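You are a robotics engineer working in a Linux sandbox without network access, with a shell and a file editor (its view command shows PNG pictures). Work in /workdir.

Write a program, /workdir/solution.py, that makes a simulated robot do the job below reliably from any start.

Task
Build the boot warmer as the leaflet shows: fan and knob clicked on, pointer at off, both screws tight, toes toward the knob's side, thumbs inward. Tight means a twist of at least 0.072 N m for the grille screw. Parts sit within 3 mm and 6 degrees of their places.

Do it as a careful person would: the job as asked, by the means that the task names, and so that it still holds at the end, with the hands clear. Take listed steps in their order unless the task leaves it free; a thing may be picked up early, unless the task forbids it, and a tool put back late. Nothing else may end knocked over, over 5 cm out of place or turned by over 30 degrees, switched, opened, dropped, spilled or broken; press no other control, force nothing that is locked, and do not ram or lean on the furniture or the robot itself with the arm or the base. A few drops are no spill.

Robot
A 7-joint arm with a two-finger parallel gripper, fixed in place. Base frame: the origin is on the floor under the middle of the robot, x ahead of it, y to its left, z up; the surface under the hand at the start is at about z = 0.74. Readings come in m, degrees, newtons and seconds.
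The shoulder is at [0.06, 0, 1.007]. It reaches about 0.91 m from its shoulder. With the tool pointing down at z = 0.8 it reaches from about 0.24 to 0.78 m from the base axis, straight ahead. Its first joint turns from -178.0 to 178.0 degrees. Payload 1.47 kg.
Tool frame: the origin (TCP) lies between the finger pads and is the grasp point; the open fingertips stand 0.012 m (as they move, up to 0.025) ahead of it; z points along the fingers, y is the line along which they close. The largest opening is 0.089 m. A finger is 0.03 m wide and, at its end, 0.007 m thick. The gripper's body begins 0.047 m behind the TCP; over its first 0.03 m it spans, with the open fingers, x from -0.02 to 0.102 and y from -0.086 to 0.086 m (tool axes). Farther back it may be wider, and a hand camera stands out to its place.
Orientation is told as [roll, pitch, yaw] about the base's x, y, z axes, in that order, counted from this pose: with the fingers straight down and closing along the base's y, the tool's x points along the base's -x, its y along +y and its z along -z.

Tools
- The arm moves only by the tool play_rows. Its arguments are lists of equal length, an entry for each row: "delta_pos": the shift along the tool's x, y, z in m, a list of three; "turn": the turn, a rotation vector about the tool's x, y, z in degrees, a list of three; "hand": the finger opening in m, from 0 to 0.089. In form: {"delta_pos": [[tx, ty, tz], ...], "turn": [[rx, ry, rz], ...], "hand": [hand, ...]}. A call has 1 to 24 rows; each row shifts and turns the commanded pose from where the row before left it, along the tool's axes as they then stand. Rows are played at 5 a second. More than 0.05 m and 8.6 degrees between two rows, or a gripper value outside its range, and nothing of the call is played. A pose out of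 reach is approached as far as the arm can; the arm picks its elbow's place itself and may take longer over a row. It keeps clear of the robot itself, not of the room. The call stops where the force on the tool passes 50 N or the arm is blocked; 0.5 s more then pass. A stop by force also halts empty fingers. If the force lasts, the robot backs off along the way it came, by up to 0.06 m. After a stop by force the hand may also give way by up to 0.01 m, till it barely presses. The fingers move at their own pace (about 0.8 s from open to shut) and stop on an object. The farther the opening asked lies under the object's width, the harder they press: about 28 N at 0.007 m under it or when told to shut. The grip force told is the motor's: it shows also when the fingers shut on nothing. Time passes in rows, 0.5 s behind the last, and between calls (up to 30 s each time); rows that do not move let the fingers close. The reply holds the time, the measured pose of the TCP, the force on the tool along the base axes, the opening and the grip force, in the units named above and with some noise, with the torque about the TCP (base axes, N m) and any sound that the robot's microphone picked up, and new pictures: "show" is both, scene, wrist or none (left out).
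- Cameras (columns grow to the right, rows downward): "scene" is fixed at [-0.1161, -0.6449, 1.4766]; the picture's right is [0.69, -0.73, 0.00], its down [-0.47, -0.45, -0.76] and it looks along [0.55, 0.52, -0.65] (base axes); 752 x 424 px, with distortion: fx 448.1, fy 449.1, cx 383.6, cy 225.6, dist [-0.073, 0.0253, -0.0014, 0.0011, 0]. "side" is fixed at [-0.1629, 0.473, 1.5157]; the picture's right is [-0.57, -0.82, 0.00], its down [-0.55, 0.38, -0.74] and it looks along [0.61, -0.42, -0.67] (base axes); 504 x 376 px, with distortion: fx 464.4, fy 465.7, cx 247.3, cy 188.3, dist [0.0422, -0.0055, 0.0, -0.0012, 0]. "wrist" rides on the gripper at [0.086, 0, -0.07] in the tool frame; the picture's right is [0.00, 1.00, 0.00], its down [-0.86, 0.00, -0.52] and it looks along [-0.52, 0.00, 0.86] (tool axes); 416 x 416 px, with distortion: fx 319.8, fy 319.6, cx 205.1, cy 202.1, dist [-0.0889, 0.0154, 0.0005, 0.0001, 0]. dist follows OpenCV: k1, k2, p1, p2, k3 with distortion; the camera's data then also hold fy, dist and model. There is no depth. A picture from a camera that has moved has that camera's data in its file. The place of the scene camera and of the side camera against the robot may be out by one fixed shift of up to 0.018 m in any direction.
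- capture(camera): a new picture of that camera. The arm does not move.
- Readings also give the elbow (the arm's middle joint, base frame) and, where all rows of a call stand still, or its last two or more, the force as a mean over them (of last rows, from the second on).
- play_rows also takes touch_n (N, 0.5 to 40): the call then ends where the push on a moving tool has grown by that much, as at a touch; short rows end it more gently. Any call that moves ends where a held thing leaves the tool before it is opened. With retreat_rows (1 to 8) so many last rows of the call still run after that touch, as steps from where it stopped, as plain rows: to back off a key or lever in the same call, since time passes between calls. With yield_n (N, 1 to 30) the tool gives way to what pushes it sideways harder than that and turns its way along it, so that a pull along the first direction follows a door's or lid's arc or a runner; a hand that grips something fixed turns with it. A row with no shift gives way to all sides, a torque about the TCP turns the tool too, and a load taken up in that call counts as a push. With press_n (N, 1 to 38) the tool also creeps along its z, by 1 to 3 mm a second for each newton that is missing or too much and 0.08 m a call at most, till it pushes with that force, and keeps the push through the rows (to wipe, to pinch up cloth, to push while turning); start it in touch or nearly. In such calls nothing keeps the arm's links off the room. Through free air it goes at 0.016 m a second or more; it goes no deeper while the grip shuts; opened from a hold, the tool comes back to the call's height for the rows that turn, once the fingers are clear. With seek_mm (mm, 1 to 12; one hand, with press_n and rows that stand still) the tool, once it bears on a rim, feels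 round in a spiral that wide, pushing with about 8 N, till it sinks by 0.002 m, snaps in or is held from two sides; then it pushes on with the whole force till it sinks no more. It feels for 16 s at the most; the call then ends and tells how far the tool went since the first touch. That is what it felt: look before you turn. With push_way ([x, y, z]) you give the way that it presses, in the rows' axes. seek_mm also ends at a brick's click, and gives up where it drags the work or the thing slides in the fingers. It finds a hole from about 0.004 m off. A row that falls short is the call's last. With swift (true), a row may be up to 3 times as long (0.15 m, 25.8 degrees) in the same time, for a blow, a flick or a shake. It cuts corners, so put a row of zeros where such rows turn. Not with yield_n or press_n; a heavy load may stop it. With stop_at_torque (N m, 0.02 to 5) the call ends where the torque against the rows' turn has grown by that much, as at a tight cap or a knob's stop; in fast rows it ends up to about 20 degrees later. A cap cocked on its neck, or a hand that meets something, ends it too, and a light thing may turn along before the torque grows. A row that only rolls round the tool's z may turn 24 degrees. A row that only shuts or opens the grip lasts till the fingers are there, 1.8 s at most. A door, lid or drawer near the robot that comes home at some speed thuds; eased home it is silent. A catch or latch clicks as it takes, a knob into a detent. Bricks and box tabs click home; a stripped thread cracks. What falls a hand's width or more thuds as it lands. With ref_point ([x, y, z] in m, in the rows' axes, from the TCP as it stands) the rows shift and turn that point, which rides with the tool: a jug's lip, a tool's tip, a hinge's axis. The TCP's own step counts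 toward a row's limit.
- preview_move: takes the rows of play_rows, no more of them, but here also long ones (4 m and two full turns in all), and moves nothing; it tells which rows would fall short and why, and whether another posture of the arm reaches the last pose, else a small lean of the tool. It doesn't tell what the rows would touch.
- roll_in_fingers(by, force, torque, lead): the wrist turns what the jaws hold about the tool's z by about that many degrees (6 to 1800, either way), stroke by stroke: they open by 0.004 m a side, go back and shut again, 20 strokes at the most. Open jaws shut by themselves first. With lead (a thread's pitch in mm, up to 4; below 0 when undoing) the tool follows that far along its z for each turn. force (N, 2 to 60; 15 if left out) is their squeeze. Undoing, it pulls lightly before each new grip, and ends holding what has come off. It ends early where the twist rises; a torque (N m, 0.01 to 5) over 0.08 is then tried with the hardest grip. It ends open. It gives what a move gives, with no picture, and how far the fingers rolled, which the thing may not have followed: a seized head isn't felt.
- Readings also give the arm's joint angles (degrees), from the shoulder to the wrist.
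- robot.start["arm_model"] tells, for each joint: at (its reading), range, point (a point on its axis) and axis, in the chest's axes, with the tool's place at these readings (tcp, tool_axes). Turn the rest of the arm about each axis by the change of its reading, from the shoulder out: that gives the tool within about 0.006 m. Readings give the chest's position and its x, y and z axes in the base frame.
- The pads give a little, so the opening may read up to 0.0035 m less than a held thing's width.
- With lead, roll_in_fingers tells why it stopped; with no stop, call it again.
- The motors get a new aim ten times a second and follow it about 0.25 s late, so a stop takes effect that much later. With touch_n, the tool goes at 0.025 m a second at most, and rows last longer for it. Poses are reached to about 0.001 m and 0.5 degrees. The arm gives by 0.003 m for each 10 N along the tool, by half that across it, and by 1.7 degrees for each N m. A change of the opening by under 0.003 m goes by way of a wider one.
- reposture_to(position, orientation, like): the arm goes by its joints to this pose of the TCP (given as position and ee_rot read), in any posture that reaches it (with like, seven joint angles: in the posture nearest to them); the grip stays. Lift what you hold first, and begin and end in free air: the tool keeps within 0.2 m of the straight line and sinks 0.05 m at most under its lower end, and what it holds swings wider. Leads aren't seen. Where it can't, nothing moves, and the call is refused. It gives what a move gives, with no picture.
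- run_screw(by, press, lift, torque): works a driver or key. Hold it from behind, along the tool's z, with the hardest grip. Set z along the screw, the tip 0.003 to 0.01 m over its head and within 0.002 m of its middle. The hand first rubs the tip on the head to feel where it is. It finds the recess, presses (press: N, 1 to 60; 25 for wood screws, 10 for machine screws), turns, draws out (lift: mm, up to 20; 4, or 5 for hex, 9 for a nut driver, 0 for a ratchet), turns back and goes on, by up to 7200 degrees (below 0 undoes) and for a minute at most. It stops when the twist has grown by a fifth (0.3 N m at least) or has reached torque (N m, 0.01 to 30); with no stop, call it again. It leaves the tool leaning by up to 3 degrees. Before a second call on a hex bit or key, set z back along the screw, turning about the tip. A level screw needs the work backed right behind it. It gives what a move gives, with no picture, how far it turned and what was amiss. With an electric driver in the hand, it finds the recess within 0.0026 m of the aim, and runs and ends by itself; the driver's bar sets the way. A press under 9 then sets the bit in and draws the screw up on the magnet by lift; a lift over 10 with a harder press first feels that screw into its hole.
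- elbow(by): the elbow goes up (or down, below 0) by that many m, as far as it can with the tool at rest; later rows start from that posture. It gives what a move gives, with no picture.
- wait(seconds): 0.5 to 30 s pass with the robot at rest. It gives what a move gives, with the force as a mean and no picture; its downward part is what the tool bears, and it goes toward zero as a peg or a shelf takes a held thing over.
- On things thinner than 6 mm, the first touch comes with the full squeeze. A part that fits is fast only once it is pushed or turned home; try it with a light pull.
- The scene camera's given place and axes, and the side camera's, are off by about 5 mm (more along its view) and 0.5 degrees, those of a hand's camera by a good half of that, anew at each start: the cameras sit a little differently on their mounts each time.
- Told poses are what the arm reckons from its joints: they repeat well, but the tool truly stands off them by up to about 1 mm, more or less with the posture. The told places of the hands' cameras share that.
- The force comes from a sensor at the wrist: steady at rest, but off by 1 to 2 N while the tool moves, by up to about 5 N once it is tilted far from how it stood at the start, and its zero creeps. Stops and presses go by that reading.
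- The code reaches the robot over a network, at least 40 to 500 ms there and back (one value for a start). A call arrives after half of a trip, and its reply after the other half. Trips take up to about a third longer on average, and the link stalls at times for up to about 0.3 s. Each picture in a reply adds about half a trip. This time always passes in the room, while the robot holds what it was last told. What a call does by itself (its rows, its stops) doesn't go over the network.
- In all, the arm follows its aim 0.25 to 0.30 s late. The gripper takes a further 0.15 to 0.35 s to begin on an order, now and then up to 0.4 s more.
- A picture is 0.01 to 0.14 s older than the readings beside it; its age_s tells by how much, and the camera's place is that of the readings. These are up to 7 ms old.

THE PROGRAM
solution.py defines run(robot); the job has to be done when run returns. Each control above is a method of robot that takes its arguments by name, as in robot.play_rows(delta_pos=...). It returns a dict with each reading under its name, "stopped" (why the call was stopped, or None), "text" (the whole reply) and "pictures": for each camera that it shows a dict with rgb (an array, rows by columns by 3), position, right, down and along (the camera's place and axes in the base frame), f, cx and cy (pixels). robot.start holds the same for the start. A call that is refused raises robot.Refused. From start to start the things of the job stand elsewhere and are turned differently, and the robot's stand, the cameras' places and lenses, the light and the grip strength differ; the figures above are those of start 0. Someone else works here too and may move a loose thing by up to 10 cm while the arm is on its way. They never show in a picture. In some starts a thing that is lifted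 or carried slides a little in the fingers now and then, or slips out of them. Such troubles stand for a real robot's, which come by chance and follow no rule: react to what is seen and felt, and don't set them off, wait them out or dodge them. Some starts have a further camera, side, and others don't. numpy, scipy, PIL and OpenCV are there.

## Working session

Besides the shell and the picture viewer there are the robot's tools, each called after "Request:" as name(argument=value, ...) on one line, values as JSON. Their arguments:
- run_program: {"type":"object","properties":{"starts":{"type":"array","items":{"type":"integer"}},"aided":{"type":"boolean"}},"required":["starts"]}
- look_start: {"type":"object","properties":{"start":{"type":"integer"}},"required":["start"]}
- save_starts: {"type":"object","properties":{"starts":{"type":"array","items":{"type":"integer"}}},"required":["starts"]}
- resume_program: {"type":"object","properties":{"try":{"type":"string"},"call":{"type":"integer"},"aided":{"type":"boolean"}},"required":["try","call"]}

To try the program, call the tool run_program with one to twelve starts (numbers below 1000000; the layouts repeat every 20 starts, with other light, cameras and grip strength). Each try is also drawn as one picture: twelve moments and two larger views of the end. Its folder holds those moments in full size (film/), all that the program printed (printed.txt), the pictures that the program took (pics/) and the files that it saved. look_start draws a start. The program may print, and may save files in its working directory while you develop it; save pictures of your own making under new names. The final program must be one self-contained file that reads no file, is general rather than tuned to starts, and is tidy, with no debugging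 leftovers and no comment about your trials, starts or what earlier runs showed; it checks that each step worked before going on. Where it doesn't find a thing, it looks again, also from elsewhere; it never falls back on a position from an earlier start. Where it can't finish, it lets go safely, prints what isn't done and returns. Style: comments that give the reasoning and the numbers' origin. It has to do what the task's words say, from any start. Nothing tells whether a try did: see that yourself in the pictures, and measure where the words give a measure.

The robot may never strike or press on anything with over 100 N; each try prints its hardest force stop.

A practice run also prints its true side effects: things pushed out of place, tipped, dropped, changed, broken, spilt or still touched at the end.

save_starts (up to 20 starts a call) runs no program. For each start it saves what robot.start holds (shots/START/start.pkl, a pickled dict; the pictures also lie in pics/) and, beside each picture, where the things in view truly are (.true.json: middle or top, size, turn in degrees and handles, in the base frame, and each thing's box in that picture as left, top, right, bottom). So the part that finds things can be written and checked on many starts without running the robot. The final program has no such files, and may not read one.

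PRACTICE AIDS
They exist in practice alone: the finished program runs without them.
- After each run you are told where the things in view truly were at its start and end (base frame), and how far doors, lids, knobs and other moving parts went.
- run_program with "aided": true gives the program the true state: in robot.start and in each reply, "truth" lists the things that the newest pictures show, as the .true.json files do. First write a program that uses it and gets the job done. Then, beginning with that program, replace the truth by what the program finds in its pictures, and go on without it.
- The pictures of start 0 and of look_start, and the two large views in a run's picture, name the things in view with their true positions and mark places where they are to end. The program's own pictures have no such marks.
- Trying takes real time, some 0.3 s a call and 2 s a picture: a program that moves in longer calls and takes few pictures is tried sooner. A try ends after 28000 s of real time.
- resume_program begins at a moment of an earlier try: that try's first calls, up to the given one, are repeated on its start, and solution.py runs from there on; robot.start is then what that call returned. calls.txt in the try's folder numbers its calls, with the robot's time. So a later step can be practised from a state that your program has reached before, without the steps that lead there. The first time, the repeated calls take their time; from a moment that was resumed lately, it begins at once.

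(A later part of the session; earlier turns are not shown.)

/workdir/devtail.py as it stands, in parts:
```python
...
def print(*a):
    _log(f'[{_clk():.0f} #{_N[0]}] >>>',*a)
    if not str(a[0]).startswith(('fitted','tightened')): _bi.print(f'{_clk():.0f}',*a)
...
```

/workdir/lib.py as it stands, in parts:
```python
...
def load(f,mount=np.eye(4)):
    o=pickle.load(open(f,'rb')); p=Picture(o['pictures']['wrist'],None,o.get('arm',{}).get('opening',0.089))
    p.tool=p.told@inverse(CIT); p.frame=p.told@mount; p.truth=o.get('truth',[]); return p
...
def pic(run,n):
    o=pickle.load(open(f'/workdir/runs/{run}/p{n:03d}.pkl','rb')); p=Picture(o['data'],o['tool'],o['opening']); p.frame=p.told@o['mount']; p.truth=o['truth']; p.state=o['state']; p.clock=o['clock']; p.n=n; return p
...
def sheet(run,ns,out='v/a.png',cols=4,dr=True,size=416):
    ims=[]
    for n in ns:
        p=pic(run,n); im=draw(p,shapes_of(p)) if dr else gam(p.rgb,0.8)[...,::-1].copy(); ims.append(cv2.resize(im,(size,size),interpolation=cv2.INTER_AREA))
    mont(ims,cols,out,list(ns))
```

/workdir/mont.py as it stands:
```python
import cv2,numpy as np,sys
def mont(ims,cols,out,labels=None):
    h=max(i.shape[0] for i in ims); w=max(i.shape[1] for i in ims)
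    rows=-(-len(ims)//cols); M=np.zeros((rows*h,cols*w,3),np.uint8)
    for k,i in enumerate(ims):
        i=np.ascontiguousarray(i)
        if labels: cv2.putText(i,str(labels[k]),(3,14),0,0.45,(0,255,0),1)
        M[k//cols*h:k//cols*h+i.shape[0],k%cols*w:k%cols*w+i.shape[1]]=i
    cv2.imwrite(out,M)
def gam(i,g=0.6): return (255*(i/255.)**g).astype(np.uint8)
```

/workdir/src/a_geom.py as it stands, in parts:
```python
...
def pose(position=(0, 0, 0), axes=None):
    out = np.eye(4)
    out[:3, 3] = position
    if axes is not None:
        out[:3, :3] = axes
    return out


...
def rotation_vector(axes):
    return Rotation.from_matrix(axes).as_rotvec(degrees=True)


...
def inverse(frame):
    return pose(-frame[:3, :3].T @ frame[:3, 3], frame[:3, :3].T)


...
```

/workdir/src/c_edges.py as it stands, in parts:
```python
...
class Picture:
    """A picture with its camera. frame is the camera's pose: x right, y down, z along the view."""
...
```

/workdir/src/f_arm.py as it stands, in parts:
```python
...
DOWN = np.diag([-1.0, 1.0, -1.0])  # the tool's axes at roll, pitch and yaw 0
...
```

```bash
cd /workdir && sed -n '/take filter/,/#141/p' runs/030_start15/log.txt | grep -v picture | cut -c1-140 | sed -n '9,70p' | grep -v "base 0"; python3 - <<'E'
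from lib import *
for n in (37,38,39,41,42,43,44): p=pic('030_start15',n); print(n,[(t['name'],t['centre'],t['yaw'],t['tilt']) for t in p.truth if t['name'] in('filter pad','fan grille')])
for s in range(0,20,4):
    st=pickle.load(open(f'shots/{s}/start.pkl','rb')); T=pose(st['position'],Rotation.from_euler('xyz',st['ee_rot'],degrees=True).as_matrix()@DOWN); C=inverse(T)@Picture(st['pictures']['wrist']).told; print((C[:3,3]*1e3).round(2),C[:3,2].round(4),C[:3,0].round(4),st['position'],st['ee_rot'])
E
```

```text
      #91 play3  t155 p[0.3854, -0.3644, 0.7715] [-0.1, -0.1, 167.1] F[0.2, 0.1, 0.1] Tz-0.01 op58.5/23.5 q7 -36 
      #92 play4  t156 p[0.3855, -0.3643, 0.8013] [-0.1, -0.1, 167.1] F[0.4, 0.1, -0.3] Tz0.0 op58.5/23.6 q7 -36 
      #93 play3  t158 p[0.3852, -0.3647, 0.9021] [-0.1, -0.1, 167.1] F[0.0, 0.2, 0.1] Tz0.0 op58.5/23.3 q7 -36 
      #94 repo  t161 p[0.5773, -0.0503, 0.9015] [0.0, 0.2, 88.7] F[0.1, 0.0, -0.2] Tz0.0 op58.5/23.0 q7 86 
   hold 0.46 d[-9.5, -0.0, -5.9] r[-0.0, 14.5, 0.0] cpu 0.1
      #96 play3  t163 p[0.5777, -0.041, 0.8444] [0.0, 14.5, 88.3] F[0.3, 0.2, -0.2] Tz-0.02 op58.5/22.7 q7 104 
   hold 0.34 same cpu 0.1
      #98 play2  t164 p[0.5772, -0.0405, 0.8372] [0.1, 14.5, 88.3] F[0.6, 0.0, 0.1] Tz-0.02 op58.5/22.8 q7 105 
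      #99 play5 T3 t166 p[0.5784, -0.0405, 0.8227] [0.0, 14.5, 88.3] F[0.4, 0.1, 0.6] Tz-0.02 op58.5/23.8 q7 105 ["stopped in row 5: the for
   press True left -1.7 short 0
      #100 play1  t167 p[0.5784, -0.0405, 0.8227] [0.0, 14.5, 88.3] F[0.3, 0.0, 0.5] Tz-0.01 op58.5/23.5 q7 105 
      #101 play3  t169 p[0.5784, -0.0405, 0.8227] [0.0, 14.5, 88.3] F[0.5, 0.1, 0.1] Tz-0.02 op63.9/0.1 q7 105 
      #102 play5  t170 p[0.5785, -0.0402, 0.8678] [0.0, 14.5, 88.3] F[0.3, 0.0, -0.2] Tz-0.02 op63.9/0.0 q7 103 
      #103 play1  t171 p[0.5788, -0.0343, 0.8928] [0.0, 14.5, 88.3] F[0.7, 0.0, -0.4] Tz-0.02 op63.9/0.1 q7 103 
[171 #104] >>> fitted: filter pad
[171] ==== call 104 fit_part ['grille']
[171] take grille (458.0,-259.8,740.0;82.5) cost 1.7 w 8 gap 6.0 tilt 0 skew 0.0 tips [-0.0, -0.0, 15.5] short 0
      #105 play3  t174 p[0.5789, -0.0345, 0.8929] [0.0, 14.5, 88.3] F[0.4, 0.2, 0.0] Tz-0.02 op20.1/0.0 q7 103 
      #106 play1  t175 p[0.5783, -0.033, 0.8982] [0.0, 14.5, 88.3] F[0.5, 0.1, -0.1] Tz-0.02 op20.1/0.0 q7 103 
      #107 repo  t178 p[0.4578, -0.2601, 0.8955] [-0.1, 0.3, 172.3] F[0.3, 0.0, -0.2] Tz0.0 op20.1/0.1 q7 -26 
   review ['screwdriver 0.68 9.0mm 0d', 'grille 0.47 3.6mm 0d', 'wooden block 0.56 4.8mm 1d'] GONE [] cpu 0.2
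      #109 play2  t180 p[0.4584, -0.2638, 0.8652] [-0.1, 0.1, 172.8] F[0.2, 0.1, 0.0] Tz0.01 op20.1/0.1 q7 -28 
   review ['screwdriver 0.62 0.7mm 1d', 'grille 0.44 0.3mm 0d', 'wooden block 0.67 6.1mm 0d'] GONE [] cpu 0.2
      #111 play3  t182 p[0.4585, -0.2634, 0.821] [-0.1, 0.1, 172.8] F[0.1, -0.1, -0.1] Tz0.01 op20.1/0.1 q7 -29 
      #112 play3 T4 t184 p[0.4589, -0.2631, 0.7805] [-0.1, 0.1, 172.8] F[0.3, 0.1, 0.1] Tz0.0 op20.1/0.0 q7 -30 
      #113 play3  t186 p[0.4589, -0.2631, 0.7805] [-0.1, 0.1, 172.8] F[0.3, 0.1, 0.1] Tz0.01 op8.0/27.8 q7 -30 
      #114 play4  t188 p[0.459, -0.2637, 0.8106] [-0.1, 0.1, 172.8] F[0.2, 0.1, -0.5] Tz0.0 op8.0/28.3 q7 -29 
      #115 play3  t189 p[0.4586, -0.2631, 0.9102] [-0.1, 0.0, 172.8] F[0.3, 0.3, -0.3] Tz0.0 op8.0/27.8 q7 -27 
      #116 repo  t190 p[0.5779, -0.0492, 0.9111] [-0.1, 0.0, 178.4] F[0.0, 0.3, -0.4] Tz0.0 op8.0/28.1 q7 -3 
   hold 0.33 d[4.7, -0.0, -8.6] r[-0.0, 1.5, 0.0] cpu 0.3
      #118 play3  t192 p[0.584, -0.0522, 0.8642] [0.0, 1.5, 178.3] F[0.2, 0.2, -0.5] Tz0.0 op8.0/28.2 q7 -4 
   hold 0.29 same cpu 0.3
      #120 play2  t194 p[0.5837, -0.0525, 0.8574] [0.0, 1.4, 178.3] F[0.1, 0.1, -0.6] Tz0.0 op8.0/28.1 q7 -4 
      #121 play5 T3 t196 p[0.5842, -0.0528, 0.8516] [0.0, 1.4, 178.3] F[0.2, 0.1, -0.1] Tz0.0 op8.0/27.9 q7 -4 ["stopped in row 4: the force
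      #122 play4 T7 t197 p[0.5846, -0.0527, 0.8505] [0.2, 1.3, 178.1] F[0.3, 0.2, 0.0] Tz-0.01 op8.0/27.9 q7 -4 ["stopped in row 4: the forc
   press False left 6.4 short 0
      #123 play2  t198 p[0.5841, -0.0525, 0.859] [0.2, 1.3, 178.1] F[0.2, 0.1, -0.5] Tz0.0 op8.0/28.0 q7 -4 
   hold 0.22 same cpu 0.3
      #125 play2  t200 p[0.5827, -0.0524, 0.857] [0.2, 1.3, 178.1] F[0.4, -0.1, -0.4] Tz0.0 op8.0/27.5 q7 -4 
      #126 play5 T3 t201 p[0.5828, -0.0528, 0.8507] [0.2, 1.3, 178.1] F[0.2, 0.3, 0.6] Tz0.0 op8.0/28.2 q7 -4 ["stopped in row 4: the force 
      #127 play4 T7 t203 p[0.5826, -0.0526, 0.8496] [0.2, 1.5, 178.0] F[0.1, 0.5, 0.8] Tz-0.01 op8.3/27.9 q7 -4 ["stopped in row 4: the forc
   press False left 5.5 short 0
      #128 play2  t204 p[0.5819, -0.0524, 0.8591] [0.2, 1.5, 178.1] F[0.0, -0.1, -0.3] Tz0.0 op8.0/28.4 q7 -4 
   hold 0.22 same cpu 0.2
      #130 play2  t205 p[0.5856, -0.0523, 0.8565] [0.2, 1.5, 178.1] F[0.2, 0.2, -0.5] Tz0.0 op8.0/28.2 q7 -4 
      #131 play5 T3 t207 p[0.5856, -0.0523, 0.8499] [0.2, 1.5, 178.1] F[0.0, 0.4, 0.7] Tz-0.01 op8.0/28.0 q7 -4 ["stopped in row 5: the forc
      #132 play3 T7 t208 p[0.5857, -0.0521, 0.8493] [0.5, 1.3, 177.9] F[0.3, 0.3, 0.5] Tz-0.01 op8.3/28.4 q7 -3 ["stopped in row 3: the forc
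   press False left 5.2 short 0
      #133 play2  t209 p[0.5853, -0.0529, 0.8591] [0.1, 1.7, 178.4] F[0.2, 0.1, -0.3] Tz0.0 op8.0/28.5 q7 -4 
   hold 0.29 d[-0.7, -0.0, -2.8] r[0.0, 3.5, -0.0] cpu 0.3
      #135 play2  t211 p[0.5833, -0.0543, 0.8596] [0.0, 5.2, 178.4] F[0.3, 0.2, -0.4] Tz-0.01 op8.0/28.5 q7 -5 
      #136 play5 T3 t213 p[0.5837, -0.054, 0.8517] [0.1, 5.2, 178.4] F[0.5, 0.2, 0.5] Tz0.0 op8.0/28.1 q7 -5 ["stopped in row 5: the force o
      #137 play3 T7 t214 p[0.5838, -0.0541, 0.8508] [0.3, 5.0, 178.4] F[0.2, 0.4, 0.5] Tz0.0 op8.3/27.5 q7 -4 ["stopped in row 3: the force 
      #138 play3 T12 t215 p[0.5852, -0.0537, 0.8482] [0.3, 4.9, 178.3] F[-0.5, 1.8, 10.8] Tz-0.06 op8.8/27.5 q7 -4 
37 [('filter pad', [0.577, -0.056, 0.878], 88.0, 0), ('fan grille', [0.463, -0.261, 0.752], -95.0, 0)]
38 [('filter pad', [0.577, -0.053, 0.823], 88.0, 15), ('fan grille', [0.463, -0.261, 0.752], -95.0, 0)]
39 [('filter pad', [0.579, -0.053, 0.799], 89.0, 9), ('fan grille', [0.463, -0.261, 0.752], -95.0, 0)]
41 [('filter pad', [0.579, -0.053, 0.799], 89.0, 9), ('fan grille', [0.463, -0.261, 0.752], -95.0, 0)]
42 [('filter pad', [0.579, -0.053, 0.799], 89.0, 9), ('fan grille', [0.581, -0.05, 0.882], -92.0, 0)]
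43 [('filter pad', [0.579, -0.053, 0.799], 89.0, 9), ('fan grille', [0.589, -0.053, 0.837], -92.0, 1)]
44 [('filter pad', [0.579, -0.053, 0.799], 89.0, 9), ('fan grille', [0.589, -0.053, 0.831], -92.0, 2)]
[ 8.63e+01  7.00e-02 -6.97e+01] [-0.5168 -0.0021  0.8561] [-1.0e-04  1.0e+00  2.4e-03] [0.459, 0.0577, 1.0024] [0.1, 0.0, -0.1]
[ 86.    0.2 -69.8] [-5.179e-01 -7.000e-04  8.555e-01] [0.0012 1.     0.0016] [0.424, -0.3247, 1.0314] [0.0, 0.0, 0.0]
[ 85.9    0.17 -69.5 ] [-0.5187 -0.001   0.855 ] [-2.e-04  1.e+00  1.e-03] [0.4261, 0.3222, 1.0057] [0.1, 0.0, -0.1]
[ 86.3   -0.35 -69.3 ] [-0.5171  0.001   0.8559] [ 0.      1.     -0.0012] [0.3284, 0.4193, 1.0567] [0.0, 0.0, 0.1]
[ 85.8    0.45 -69.2 ] [-5.156e-01 -7.000e-04  8.568e-01] [1.e-04 1.e+00 8.e-04] [0.3764, 0.1078, 1.0885] [0.0, 0.0, 0.1]
```

```bash
cd /workdir && sed -n '/take filter/,/#141/p' runs/030_start15/log.txt | cut -c1-150 | sed -n '1,11p'; python3 - <<'E'
from lib import *
for s in (0,4,11,15):
    L=open(f'runs/030_start{s}/log.txt').read().split('\n'); ns=[int(l.split()[1]) for i,l in enumerate(L) if l.startswith('      picture') and 'play' in L[i-1]]
    C=[inverse(p.tool)@p.told for p in [pic(f'030_start{s}',n) for n in ns]]
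    X=np.array([np.r_[c[:3,3]*1e3,rotation_vector(c[:3,:3]@np.array([[0,-.856,-.517],[1,0,0],[0,-.517,.856]]).T)] for c in C]); print(len(ns),X.mean(0).round(2),X.std(0).round(2))
sheet('030_start15',[35,36,37],cols=3)
E
```

```text
[141] take filter pad (387.6,-362.5,740.0;77.2) cost 2.7 w 58 gap 6.0 tilt 0 skew 0.0 tips [-0.0, -0.0, 9.5] short 0
      #84 play3  t144 p[0.5792, -0.0507, 0.895] [-0.1, -0.1, 88.2] F[0.1, 0.3, -0.2] Tz0.0 op70.0/0.1 q7 86 
      #85 repo  t147 p[0.388, -0.3622, 0.8881] [-0.1, -0.1, 167.2] F[0.2, 0.1, 0.1] Tz0.0 op70.0/0.2 q7 -36 
      picture 35
   review ['filter pad 0.67 2.7mm 0d', 'grille 0.49 0.6mm 1d'] GONE [] cpu 0.1
      #87 play2  t149 p[0.3866, -0.3647, 0.8558] [-0.1, -0.1, 167.2] F[0.2, 0.1, -0.2] Tz0.0 op70.0/0.1 q7 -35 
      picture 36
   review ['filter pad 0.66 0.8mm 0d'] GONE [] cpu 0.1
      #89 play3  t150 p[0.3859, -0.3641, 0.8111] [-0.1, -0.1, 167.1] F[0.1, 0.1, -0.1] Tz0.0 op70.0/0.1 q7 -35 
      #90 play3 T4 t153 p[0.3854, -0.3644, 0.7713] [-0.1, -0.1, 167.1] F[0.3, 0.2, 0.1] Tz0.0 op70.0/0.1 q7 -36 
      #91 play3  t155 p[0.3854, -0.3644, 0.7715] [-0.1, -0.1, 167.1] F[0.2, 0.1, 0.1] Tz-0.01 op58.5/23.5 q7 -36 
23 [ 8.630e+01  1.500e-01 -6.969e+01 -4.000e-02  3.000e-02 -2.000e-02] [0.36 0.24 0.16 0.05 0.06 0.04]
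34 [ 8.646e+01 -2.100e-01 -6.954e+01  4.000e-02  6.000e-02 -1.000e-01] [0.21 0.23 0.18 0.04 0.05 0.04]
12 [ 8.583e+01  3.000e-02 -6.941e+01 -6.000e-02 -1.300e-01  1.000e-02] [0.19 0.35 0.15 0.13 0.1  0.04]
11 [ 8.661e+01  1.700e-01 -6.947e+01  2.000e-02  3.000e-02 -1.000e-02] [0.19 0.36 0.19 0.04 0.02 0.03]
```

View /workdir/v/a.png

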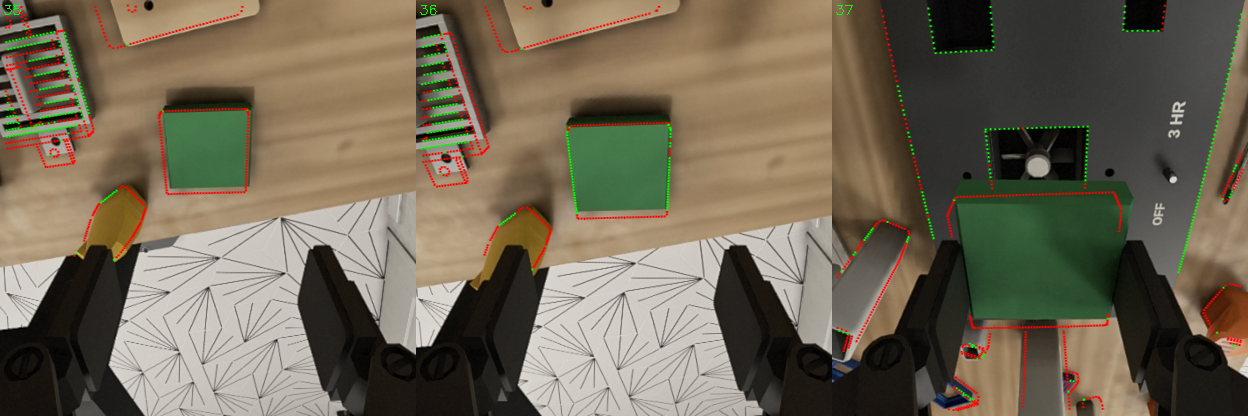

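```bash
cd /workdir; ls; ls src; wc -l src/*.py; cat build.py; cat devtail.py
```

```text
__pycache__
bcal.py
build.py
camlib.py
cstat.py
devlib.py
devtail.py
drvlib.py
lib.py
m1.py
m2.py
m3.py
m4.py
mfit.py
mont.py
ov.py
pics
runs
shots
sl.sh
solution.py
src
start0
t1.py
t2.py
t3.py
t4.py
t5.py
t6.py
t7.py
t8.py
v
a_geom.py
b0_hand.py
c_edges.py
d_parts.py
e_find.py
f_arm.py
g_plan.py
h_steps.py
i_handling.py
j_job.py
  155 src/a_geom.py
   37 src/b0_hand.py
  255 src/c_edges.py
  132 src/d_parts.py
  308 src/e_find.py
  148 src/f_arm.py
  273 src/g_plan.py
   28 src/h_steps.py
  269 src/i_handling.py
  264 src/j_job.py
 1869 total
import glob,sys
src='\n\n'.join(open(f).read().strip('\n')+'\n' for f in sorted(glob.glob('/workdir/src/*.py')))
if 'final' not in sys.argv: src+=open('/workdir/devtail.py').read()
for a in sys.argv[1:]:
    if a.endswith('.py'): src+=open(a).read()
open('/workdir/solution.py','w').write(src); compile(src,'solution.py','exec'); print(len(src.split('\n')),'lines')


# ======== development only
import pickle as _pk, time as _tm, os as _os, builtins as _bi, traceback as _tb
_L=open('log.txt','w'); _J=[None]; _N=[0,0]; _depth=[0]
def _log(*a): _bi.print(*a,file=_L,flush=True)
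def _clk(): return _J[0].arm.reply['clock'] if _J[0] and hasattr(_J[0],'arm') else 0
def print(*a):
    _log(f'[{_clk():.0f} #{_N[0]}] >>>',*a)
    if not str(a[0]).startswith(('fitted','tightened')): _bi.print(f'{_clk():.0f}',*a)
def _f(F): return f'({F[0,3]*1e3:.1f},{F[1,3]*1e3:.1f},{F[2,3]*1e3:.1f};{heading(F[:,0]):.1f})'
def _d(A,B):
    D=inverse(A)@B; return f'd{np.round(D[:3,3]*1e3,1).tolist()} r{np.round(rotation_vector(D[:3,:3]),1).tolist()}'
class _R:
    def __init__(s,r): s.r=r; s.start=r.start; s.Refused=r.Refused
    def __getattr__(s,n):
        def f(**k):
            try: o=getattr(s.r,n)(**k)
            except s.Refused as e: _log('   REFUSED',n,str(e)[:200]); raise
            _N[0]+=1
            ex=[l for l in o['text'].split('\n') if l.split(':')[0] not in ('clock','position','ee_rot','force','torque','opening','gripper_force','joint angles','elbow','chest position','chest axes','mean force',"joints allow a turn about the tool's z of")]
            if n!='capture':
                _log(f"      #{_N[0]} {n[:4]}{len(k.get('hand',[])) or ''} {('T%g'%k['touch_n']) if 'touch_n' in k else ''} t{o['clock']:.0f} p{o['position']} {o['ee_rot']} F{o['force']} Tz{o['torque'][2]} op{o['opening']*1e3:.1f}/{o['gripper_force']} q7 {o['joint angles'][6]:.0f}",[e[:160] for e in ex] or '')
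            s.last=o; return o
        return f
def _state(j):
    b=j.bench
    return None if b is None else dict(base=b.base.frame,leaflet=b.leaflet.frame,things=[(t.kind.name,t.frame,t.fitted) for t in b.things],held=j.held and j.held.kind.name,hold=j.hold,mount=j.arm.mount)
_look=Arm.look
def _lk(self):
    p=_look(self); _N[1]+=1; o=self.robot.last; p.n=_N[1]; p.truth=o.get('truth',[])
    _pk.dump(dict(data=o['pictures']['wrist'],tool=p.tool,opening=p.opening,mount=self.mount,truth=p.truth,state=_state(_J[0]),clock=o.get('clock')),open(f'p{_N[1]:03d}.pkl','wb'))
    _log(f'      picture {_N[1]}'); return p
Arm.look=_lk
def _wrap(cls,name,before=None,after=None):
    fn=getattr(cls,name)
    def g(self,*a,**k):
        c=before(self,*a,**k) if before else None; t=_tm.process_time()
        r=fn(self,*a,**k)
        if after: after(self,c,r,_tm.process_time()-t,*a)
        return r
    setattr(cls,name,g)
def _way(w): return 'NO WAY' if not w.grasp else f'{w.thing.kind.name} {_f(w.thing.frame)} cost {w.cost:.1f} w {w.grasp.width*1e3:.0f} gap {w.grasp.gap*1e3:.1f} tilt {tilt_of(w.grasp.tool(w.thing.frame)):.0f} skew {w.skew} tips {np.round(carry(inverse(w.grasp.hold),[0,0,tip_depth(w.grasp.width)])*1e3,1).tolist()} short {w.short*1e3:.0f}'
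_wrap(Handling,'take',lambda s,w:_log(f'[{_clk():.0f}] take',_way(w)))
for _n in ('look_around','look_everywhere','shift','set_down','recover','clear_way'): _wrap(Handling,_n,lambda s,*a,_n=_n,**k:_log(f'[{_clk():.0f}] {_n}'))
_wrap(Handling,'check_hold',lambda s,p:s.hold,lambda s,c,r,t,*a:_log(f'   hold {r:.2f}',_d(inverse(c),inverse(s.hold)) if c is not s.hold and not np.allclose(c,s.hold) else 'same',f'cpu {t:.1f}'))
_wrap(Job,'check_base',lambda s,*a:s.bench.base.frame,lambda s,c,r,t,*a:_log(f'   base {r:.2f}',_d(c,s.bench.base.frame),_f(s.bench.base.frame)))
_wrap(Job,'press_home',None,lambda s,c,r,t,seat,home,short:_log(f'   press {r} left {(s.arm.tool[2,3]-home[2,3])*1e3:.1f} short {short*1e3:.0f}'))
_wrap(Job,'follow_driver',None,lambda s,c,r,t,*a:_log('   driver tip',np.round(r[0]*1e3,1),'G',np.round(carry(s.hold,-GRIP_BEHIND*UP)*1e3,1)))
_wrap(Bench,'review',lambda s,p,target=None:{t:t.frame for t in s.things},lambda s,c,r,t,p,*a:_log('   review',[f'{x.kind.name} {x.score:.2f} {gap_between(F,x.frame)[0]*1e3:.1f}mm {gap_between(F,x.frame)[1]:.0f}d' for x,F in c.items() if x.frame is not F],'GONE',[x.kind.name for x in r],f'cpu {t:.1f}'))
_wrap(Bench,'search',lambda s,*a,**k:list(s.things),lambda s,c,r,t,*a:_log('   search',[k.name for k in a[1]] if len(a[1])<9 else 'all',a[2:],[f'{x.kind.name} {x.score:.2f} {_f(x.frame)}'+('' if x.kind is DRIVER or abs(x.frame[2,2])>.99 else ' FALLEN') for x in s.things if x not in c],f'cpu {t:.1f}'))
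def _snap(s,*a):
    b=s.bench
    _pk.dump(dict(state=_state(s),bare=b.bare,top=b.top.corners,homes={k.name:v for k,v in s.homes.items()},call=_N[0],aim=s.arm.aim,hand=s.arm.hand,start={k:v for k,v in s.robot.start.items() if k!='pictures'},done=[x.thing is not None for x in s.seats],screws=len(s.loose_screws)),open(f'at{_N[0]:04d}.p','wb'))
    _log(f'[{_clk():.0f}] ==== call {_N[0]}',a[0].__name__,[x.kind.name for x in a[1:]])
_wrap(Job,'attempt',_snap)
_init=Job.__init__
def _in(s,r): _J[0]=s; _init(s,r)
Job.__init__=_in
_run=run
def run(robot):
    try: _run(_R(robot))
    except Exception: _log(_tb.format_exc()); raise
```

```bash
cd /workdir; cat src/a_geom.py src/b0_hand.py src/c_edges.py
```

```text
import collections
import functools
import itertools

import cv2
import numpy as np
from scipy.spatial import ConvexHull
from scipy.spatial.transform import Rotation

MM = 0.001
UP = np.array([0.0, 0.0, 1.0])


# ---------------------------------------------------------------- geometry
# A pose is a 4 x 4 matrix. Lengths are in m and angles in degrees.

def pose(position=(0, 0, 0), axes=None):
    out = np.eye(4)
    out[:3, 3] = position
    if axes is not None:
        out[:3, :3] = axes
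    return out


def rotation(vector):
    """The matrix of a rotation vector in degrees."""
    return cv2.Rodrigues(np.radians(np.asarray(vector, float)))[0]


def rotation_vector(axes):
    return Rotation.from_matrix(axes).as_rotvec(degrees=True)


def spin(yaw, position=(0, 0, 0)):
    return pose(position, rotation([0, 0, yaw]))


def inverse(frame):
    return pose(-frame[:3, :3].T @ frame[:3, 3], frame[:3, :3].T)


def carry(frame, points):
    """Points given in a frame, told in the frame's parent."""
    return np.asarray(points, float) @ frame[:3, :3].T + frame[:3, 3]


def shifted(frame, by):
    return pose(frame[:3, 3] + by, frame[:3, :3])


def heading(vector):
    return np.degrees(np.arctan2(vector[1], vector[0]))


def wrap(angle, period=360.0):
    return (angle + period / 2) % period - period / 2


def unit(vector):
    return vector / np.linalg.norm(vector, axis=-1, keepdims=True)


def angle_between(a, b):
    return np.degrees(np.arccos(np.clip(unit(np.asarray(a, float)) @ unit(np.asarray(b, float)), -1, 1)))


def apart(a, b):
    """The level distance between two poses."""
    return np.linalg.norm(a[:2, 3] - b[:2, 3])


def nudged(frame, step):
    """The pose shifted by step[:3] and turned about its origin by step[3:] (radians), in the parent's axes."""
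    return pose(frame[:3, 3] + step[:3], rotation(np.degrees(step[3:])) @ frame[:3, :3])


class Solid:
    """A convex body: its corners, its face planes, and its edges with the two faces that meet in each."""

    def __init__(self, points):
        points = np.asarray(points, float)
        hull = ConvexHull(points)
        self.corners, self.triangles = points[hull.vertices], points[hull.simplices]
        self.planes = np.unique(hull.equations.round(6), axis=0)
        ends, faces = [], []
        for face, (simplex, neighbours) in enumerate(zip(hull.simplices, hull.neighbors)):
            for opposite, other in enumerate(neighbours):
                pair = hull.equations[[face, other], :3]
                if other > face and pair[0] @ pair[1] < 0.99999:
                    ends.append(points[np.delete(simplex, opposite)])
                    faces.append(pair)
        self.ends, self.faces = np.array(ends), np.array(faces)

    def distance(self, points):
        """How far points lie outside; near corners it tells too little, which errs on the safe side."""
        return (points @ self.planes[:, :3].T + self.planes[:, 3]).max(-1)

    def surface(self, spacing):
        """Points all over the body, about spacing apart."""
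        points = [self.corners]
        for a, b, c in self.triangles:
            count = int(np.ceil(1.5 * max(np.linalg.norm([b - a, c - a, c - b], axis=1)) / spacing))
            s, t = (grid.ravel() for grid in np.meshgrid(*[np.linspace(0, 1, count + 1)] * 2))
            points.append((a + np.outer(s, b - a) + np.outer(t, c - a))[s + t < 1.001])
        points = np.vstack(points)
        kept = np.unique(np.round(points / spacing).astype(int), axis=0, return_index=True)[1]
        return np.vstack([self.corners, points[kept]])

    def hides(self, eye, points, swell):
        """Whether the body, grown by swell, lies between the eye and each point."""
        start = self.planes[:, :3] @ eye + self.planes[:, 3] - swell
        slope = (points - eye) @ self.planes[:, :3].T
        crossing = -start / np.where(np.abs(slope) < 1e-12, 1e-12, slope)
        enter = np.where(slope < 0, crossing, 0).max(1)
        leave = np.where(slope >= 0, crossing, 1).min(1)
        return enter < np.minimum(leave, 1)


def oblong(width, depth, z, radius=0.0, x=0.0, y=0.0, steps=3):
    """The corners (m) of a level rectangle given in mm, rounded by radius, counter-clockwise."""
    points = []
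    for quarter, (sx, sy) in enumerate([(1, 1), (-1, 1), (-1, -1), (1, -1)]):
        for angle in np.radians(90 * quarter + np.linspace(0, 90, steps + 1 if radius else 1)):
            points.append([x + sx * (width / 2 - radius) + radius * np.cos(angle),
                           y + sy * (depth / 2 - radius) + radius * np.sin(angle), z])
    return np.array(points) * MM


def circle(diameter, z, x=0.0, y=0.0, steps=20):
    angles = np.linspace(0, 2 * np.pi, steps, endpoint=False)
    return np.stack([x + diameter / 2 * np.cos(angles), y + diameter / 2 * np.sin(angles),
                     np.full(steps, z)], 1) * MM


def loft(*outlines):
    return Solid(np.vstack(outlines))


def block(width, depth, low, high, radius=0.0, x=0.0, y=0.0):
    return loft(oblong(width, depth, low, radius, x, y), oblong(width, depth, high, radius, x, y))


def cylinder(diameter, low, high, x=0.0, y=0.0):
    return loft(circle(diameter, low, x, y), circle(diameter, high, x, y))


def along_edges(ends, spacing):
    """Evenly spread points on line segments: the points, their directions, and each one's segment."""
    span = ends[:, 1] - ends[:, 0]
    length = np.linalg.norm(span, axis=1)
    total = np.cumsum(length)
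    at = np.arange(spacing / 2, total[-1], spacing) if len(ends) else np.zeros(0)
    index = np.searchsorted(total, at)
    way = span[index] / length[index, None]
    return ends[index, 1] - way * (total[index] - at)[:, None], way, index
# ---------------------------------------------------------------- the hand's shape
# Sizes are in mm in the tool frame, from the robot's description and from pictures of the hand.

SHOULDER = np.array([0.06, 0.0, 1.007])
WIDE_OPEN = 0.089
CAMERA = np.array([0.086, 0.0, -0.07])
CAMERA_VIEW = np.array([-0.517, 0.0, 0.856])
PAD_HALF_WIDTH, PAD_LENGTH, PALM = 15 * MM, 42 * MM, -46.5 * MM
BODY = [block(42, 108, -80, -46.5), cylinder(88, -250, -77), block(48, 44, -112, -66, x=84), block(60, 40, -150, -88, x=50)]


def tip_depth(opening):
    """How far the fingertips stand ahead of the TCP. They ride on 55 mm links: 12 mm open, 25 mm shut."""
    return 0.012 + 0.055 * (np.sqrt(1 - ((opening / 2 - 0.009) / 0.055) ** 2) - 0.7643)


@functools.cache
def fingers_at(millimetres):
    half, tip = millimetres / 2, tip_depth(millimetres * MM) / MM
    pads = [solid for side in (-1, 1) for solid in (block(30, 7, tip - 42, tip, y=side * (half + 3.5)),
                                                    block(30, 14, tip - 42, tip - 7, y=side * (half + 7.5)))]
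    links = [loft(oblong(22, 17, tip - 40, y=side * (half + 10)), oblong(22, 17, tip - 54, y=side * (half + 10)),
                  oblong(22, 1, tip - 72, y=side * (half + 41)), oblong(22, 1, tip - 84, y=side * (half + 41)),
                  oblong(22, 14, -62, y=side * 20)) for side in (-1, 1)]
    return pads, links


def finger_solids(opening):
    return sum(fingers_at(round(opening / MM)), [])


@functools.cache
def hand_points(millimetres):
    """Groups of points all over the hand, each with the room that it needs for being sparse and less well known."""
    pads, links = fingers_at(millimetres)
    return [(np.vstack([solid.surface(spacing * MM) for solid in solids]), extra * MM)
            for solids, spacing, extra in [(pads, 3.5, 0), (links, 6, 1), (BODY[:1], 6, 0), (BODY[1:], 12, 6)]]


# ---------------------------------------------------------------- pictures and edge fitting

# The wood's usual tint (see Picture.tint), and the parts' hues against it as measured in the hand camera.
WOOD = np.array([0.22, 0.36, 4.7])
TINTS = {"grey": (-0.19, -0.28), "blue": (-0.6, -0.85), "purple": (0.25, -1.05), "orange": (0.43, 0.5),
         "yellow": (-0.04, 0.8), "green": (-0.85, 0.19)}


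def ramp(value, none, full):
    return np.clip((value - none) / (full - none), 0, 1)


class Picture:
    """A picture with its camera. frame is the camera's pose: x right, y down, z along the view."""

    def __init__(self, data, tool=None, opening=None):
        self.rgb = np.asarray(data["rgb"])[..., :3]
        self.size = np.array(self.rgb.shape[1::-1])
        self.focal = np.array([data["f"], data.get("fy", data["f"])], float)
        self.centre = np.array([data["cx"], data["cy"]], float)
        self.dist = np.array(data.get("dist", [0] * 5), float)
        axes = Rotation.from_matrix(np.array([data["right"], data["down"], data["along"]]).T).as_matrix()
        self.told = pose(data["position"], axes)
        self.frame = self.told
        self.tool, self.opening = tool, opening
        self.cache = {}

    @property
    def eye(self):
        return self.frame[:3, 3]

    def project(self, points):
        seen = (np.asarray(points, float) - self.eye) @ self.frame[:3, :3]
        depth = np.maximum(seen[..., 2], 1e-3)
        x, y = np.clip(seen[..., 0] / depth, -3, 3), np.clip(seen[..., 1] / depth, -3, 3)
        k1, k2, p1, p2, k3 = self.dist
        r2 = np.minimum(x * x + y * y, 1.5)  # the lens polynomial means nothing far outside the picture
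        gain = 1 + r2 * (k1 + r2 * (k2 + r2 * k3))
        return np.stack([x * gain + 2 * p1 * x * y + p2 * (r2 + 2 * x * x),
                         y * gain + p1 * (r2 + 2 * y * y) + 2 * p2 * x * y], -1) * self.focal + self.centre

    def rays(self, pixels):
        flat = (np.asarray(pixels, float).reshape(-1, 1, 2) - self.centre) / self.focal
        flat = cv2.undistortPoints(flat, np.eye(3), self.dist).reshape(-1, 2)
        return unit(np.c_[flat, np.ones(len(flat))] @ self.frame[:3, :3].T)

    def on_level(self, pixels, z):
        rays = self.rays(pixels)
        return self.eye + rays * ((z - self.eye[2]) / np.minimum(rays[:, 2:], -1e-3))

    def paint(self, mask, corners, value=1):
        """Fills the outline of a convex body's corners into a mask."""
        if np.all((corners - self.eye) @ self.frame[:3, 2] > 0.01):
            outline = cv2.convexHull((self.project(corners) * 8).round().astype(np.int32))
            cv2.fillConvexPoly(mask, outline, value, shift=3)

    def overlap(self, shape, frame, other, where):
        """Whether the spheres round two shapes overlap as seen from here."""
        one, two = carry(frame, shape.middle) - self.eye, carry(where, other.middle) - self.eye
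        spans = np.arcsin(np.minimum([shape.radius / np.linalg.norm(one), other.radius / np.linalg.norm(two)], 1))
        return spans[1] > 1.5 or angle_between(one, two) < np.degrees(spans.sum())

    def shows(self, points):
        """Which points lie in the picture, clear of the fingers."""
        return ((points - self.eye) @ self.frame[:3, 2] > 0.02) & (self.sample(self.clear, self.project(points)) > 0)

    @property
    def clear(self):
        """1 where the picture is not taken up by the robot's own fingers."""
        if "clear" not in self.cache:
            mask = np.zeros(self.rgb.shape[:2], np.uint8)
            if self.tool is not None:
                for solid in finger_solids(self.opening):
                    self.paint(mask, carry(self.tool, solid.corners))
            self.cache["clear"] = 1 - cv2.dilate(mask, np.ones((7, 7), np.uint8))
        return self.cache["clear"]

    def sample(self, image, pixels):
        """Values of an image between its pixels; 0 outside it."""
        flat = np.asarray(pixels, np.float32).reshape(-1, 2)
        padded = np.zeros((-(-max(len(flat), 1) // 1024) * 1024, 2), np.float32)
        padded[:len(flat)] = flat
        values = cv2.remap(image, padded.reshape(-1, 1024, 2), None, cv2.INTER_LINEAR)
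        return values.reshape((-1,) + image.shape[2:])[:len(flat)].reshape(pixels.shape[:-1] + image.shape[2:])

    @property
    def opponent(self):
        """Brightness and two colour differences. Brightness counts half, since shadows change it most."""
        if "opponent" not in self.cache:
            mix = np.array([[0.17, 0.17, 0.16], [0.8, -1.0, 0.0], [0.0, 0.72, -1.0]], np.float32)
            self.cache["opponent"] = cv2.GaussianBlur(self.rgb.astype(np.float32) @ mix.T, (0, 0), 0.7)
        return self.cache["opponent"]

    @property
    def tint(self):
        """log(R/G), log(G/B) and log brightness, each less the wood's, which takes out colour cast and exposure."""
        if "tint" not in self.cache:
            logs = np.log(cv2.GaussianBlur(self.rgb.astype(np.float32), (0, 0), 0.7) + 6)
            tint = np.dstack([logs[..., 0] - logs[..., 1], logs[..., 1] - logs[..., 2], logs.mean(2)])
            woody = np.all(np.abs(tint - WOOD) < [0.15, 0.2, 0.9], 2)
            self.cache["tint"] = tint - (np.median(tint[woody], 0) if woody.mean() > 0.04 else WOOD).astype(np.float32)
        return self.cache["tint"]

    def likeness(self, colour):
        """From 0 to 1 for each pixel, how much it looks like that colour."""
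        if colour not in self.cache:
            hue, light = self.tint[..., :2], self.tint[..., 2]
            if colour in ("wood", "pale"):
                value = ramp(np.linalg.norm(hue - np.float32([0.02, 0.04]), axis=2), 0.28, 0.18)
                if colour == "pale":
                    around = cv2.medianBlur(np.uint8(np.clip(128 + 80 * np.where(value > 0.5, light, 0), 0, 255)), 121)
                    value = value * ramp(light - (around.astype(np.float32) - 128) / 80, 0.08, 0.25)
            else:
                aim = np.float32(TINTS["grey" if colour == "dark" else colour])
                along = hue @ aim / (aim @ aim)
                aside = np.linalg.norm(hue - along[..., None] * aim, axis=2)
                if colour in ("grey", "dark"):
                    value = ramp(along, 0.35, 0.7) * ramp(along, 2.0, 1.6) * ramp(aside, 0.22, 0.12)
                    value = value * (ramp(light, -1.1, -0.7) if colour == "grey" else ramp(light, -0.2, -0.5))
                else:
                    start = 0.45 if colour == "blue" else 0.25  # grey lies a third of the way from wood to blue
                    value = ramp(along, start, start + 0.25) * ramp(aside / np.maximum(along, 0.3) / np.linalg.norm(aim), 0.45, 0.25)
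            self.cache[colour] = value.astype(np.float32)
        return self.cache[colour]


class Mark:
    """A closed line on a level face. sign is 1 if it is darker inside, -1 if lighter, 0 if either."""

    def __init__(self, outline, sign=0, facing=1):
        self.ends = np.stack([outline, np.roll(outline, -1, 0)], 1)
        self.sign, self.facing = sign, facing


class Shape:
    """A thing as convex solids, with marks drawn on them."""

    def __init__(self, solids, marks=()):
        self.solids, self.marks = list(solids), list(marks)
        self.corners = np.vstack([solid.corners for solid in self.solids])
        self.middle = (self.corners.min(0) + self.corners.max(0)) / 2
        self.radius = np.linalg.norm(self.corners - self.middle, axis=1).max()

    def skin(self):
        return np.vstack([solid.surface(np.clip(self.radius / 10, 2 * MM, 5 * MM)) for solid in self.solids])

    def distance(self, points):
        return np.min([solid.distance(points) for solid in self.solids], 0)

    def edges(self, eye, spacing):
        """Points on the outlines, sharp creases and marks seen from eye: points, directions, signs."""
        found = []
        for solid in self.solids:
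            front = np.einsum("efk,ek->ef", solid.faces, eye - solid.ends[:, 0]) > 0
            sharp = np.einsum("ek,ek->e", solid.faces[:, 0], solid.faces[:, 1]) < 0.3
            ends = solid.ends[(front[:, 0] != front[:, 1]) | (front.all(1) & sharp)]
            points, ways, _ = along_edges(ends, spacing)
            seen = np.ones(len(points), bool)
            for other in self.solids:
                if other is not solid:
                    seen &= ~other.hides(eye, points, 0.3 * MM)
            found.append((points[seen], ways[seen], np.zeros(seen.sum())))
        for mark in self.marks:
            if (eye[2] - mark.ends[0, 0, 2]) * mark.facing > 0.25 * np.linalg.norm(eye - mark.ends[0, 0]):
                points, ways, _ = along_edges(mark.ends, spacing)
                seen = np.ones(len(points), bool)
                for solid in self.solids:
                    seen &= ~solid.hides(eye, points + mark.facing * 0.3 * MM * UP, 0)
                found.append((points[seen], ways[seen] * mark.facing, np.full(seen.sum(), mark.sign)))
        return [np.concatenate(column) for column in zip(*found)]


class Edges:
    """A shape's edge points in one picture, each with the offset (px) to the edge that the picture shows there."""

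    def __init__(self, picture, shape, frame, reach, others=()):
        eye = carry(inverse(frame), picture.eye)
        spacing = max(3.0 * np.linalg.norm(eye - shape.middle) / picture.focal[0], shape.radius / 60)
        points, ways, signs = shape.edges(eye, spacing)
        placed = carry(frame, points)
        pixels = picture.project(placed)
        along = picture.project(placed + 1e-4 * ways @ frame[:3, :3].T) - pixels
        use = (picture.sample(picture.clear, pixels) > 0) & np.all((pixels > 5) & (pixels < picture.size - 6), 1)
        use &= np.linalg.norm(along, axis=1) > 1e-4
        for other, where in others:
            back = inverse(where)
            for solid in other.solids if picture.overlap(shape, frame, other, where) else ():
                use &= ~solid.hides(carry(back, picture.eye), carry(back, placed), 1.5 * MM)
        self.picture, self.points, pixels, along = picture, points[use], pixels[use], unit(along[use])
        self.normals = np.stack([-along[:, 1], along[:, 0]], 1)

        steps = np.arange(-reach - 1.5, reach + 1.51, 0.5)
        grid = pixels[:, None] + steps[:, None] * self.normals[:, None]
        profile = sum(picture.sample(picture.opponent, grid + k * along[:, None]) for k in (-1, 0, 1)) / 3
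        slope, steps = (profile[:, 3:] - profile[:, :-3]) / 1.5, (steps[3:] + steps[:-3]) / 2
        signs = signs[use, None]
        strength = np.where(signs == 0, np.linalg.norm(slope, axis=2), 2 * signs * slope[..., 0])
        left, mid, right = strength[:, :-2], strength[:, 1:-1], strength[:, 2:]
        # Of several edges the nearer is preferred, unless a farther one is much stronger.
        merit = np.sqrt(np.maximum(mid, 0)) * np.exp(-0.5 * (steps[1:-1] / reach) ** 2) * ((mid >= left) & (mid > right))
        best, rows = merit.argmax(1), np.arange(len(pixels))
        left, mid, right = left[rows, best], mid[rows, best], right[rows, best]
        self.offsets = steps[best + 1] + 0.25 * np.clip((left - right) / np.minimum(left - 2 * mid + right, -1e-6), -1, 1)
        self.targets = pixels + self.offsets[:, None] * self.normals
        # Grain makes slopes of up to 2 grey levels per pixel; from 8 on an edge counts in full.
        self.weights = np.clip((mid - 2) / 6, 0, 1) * (merit[rows, best] > 0)

    def misses(self, frame):
        return np.einsum("nk,nk->n", self.picture.project(carry(frame, self.points)) - self.targets, self.normals)


LEVEL = np.eye(6)[[0, 1, 5]]  # the ways a thing can move on a level surface


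def robust_step(misses, weights, count, scale, stiffness):
    """Gauss-Newton with Cauchy weights on misses(step); stiffness pulls each parameter toward no change."""
    step = np.zeros(count)
    rest = misses(step)
    slopes = np.stack([(misses(1e-5 * way) - rest) / 1e-5 for way in np.eye(count)], 1)
    for _ in range(6):
        weighted = slopes.T * (weights / (1 + ((rest + slopes @ step) / scale) ** 2))
        step = -np.linalg.solve(weighted @ slopes + np.diag(stiffness), weighted @ rest)
    return step


def borne_out(shape, frame, pictures, others=()):
    """The share of a shape's visible edge that the pictures bear out to within 1 px."""
    edges = [Edges(picture, shape, frame, 2, others) for picture in pictures]
    agreed = np.concatenate([np.minimum(2 * e.weights, 1) * (np.abs(e.offsets) < 1) for e in edges])
    return agreed.mean() if len(agreed) else 0.0


def fit(shape, frame, pictures, freedom=LEVEL, reaches=(5, 3, 2, 2), others=()):
    """Moves a pose along the given freedoms till the shape's edges lie on those in the pictures.

    Gives the pose and the share of the shape's visible edge that the pictures bear out to within 1 px.
    """
    # What the edges leave undecided stays as it is: 10 mm or 0.5 rad cost as much as one pixel.
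    stiffness = np.abs(freedom) @ np.array([1e4] * 3 + [4.0] * 3)
    for reach in reaches:
        edges = [Edges(picture, shape, frame, reach, others) for picture in pictures]
        weights = np.concatenate([e.weights for e in edges])
        if weights.sum() < 4:
            return frame, 0.0

        def misses(step):
            return np.concatenate([e.misses(nudged(frame, step @ freedom)) for e in edges])

        step = robust_step(misses, weights, len(freedom), max(0.5, reach / 4), stiffness)
        share = np.mean(np.minimum(2 * weights, 1) * (np.abs(misses(step)) < 1))
        frame = nudged(frame, step @ freedom)
    return frame, share
```

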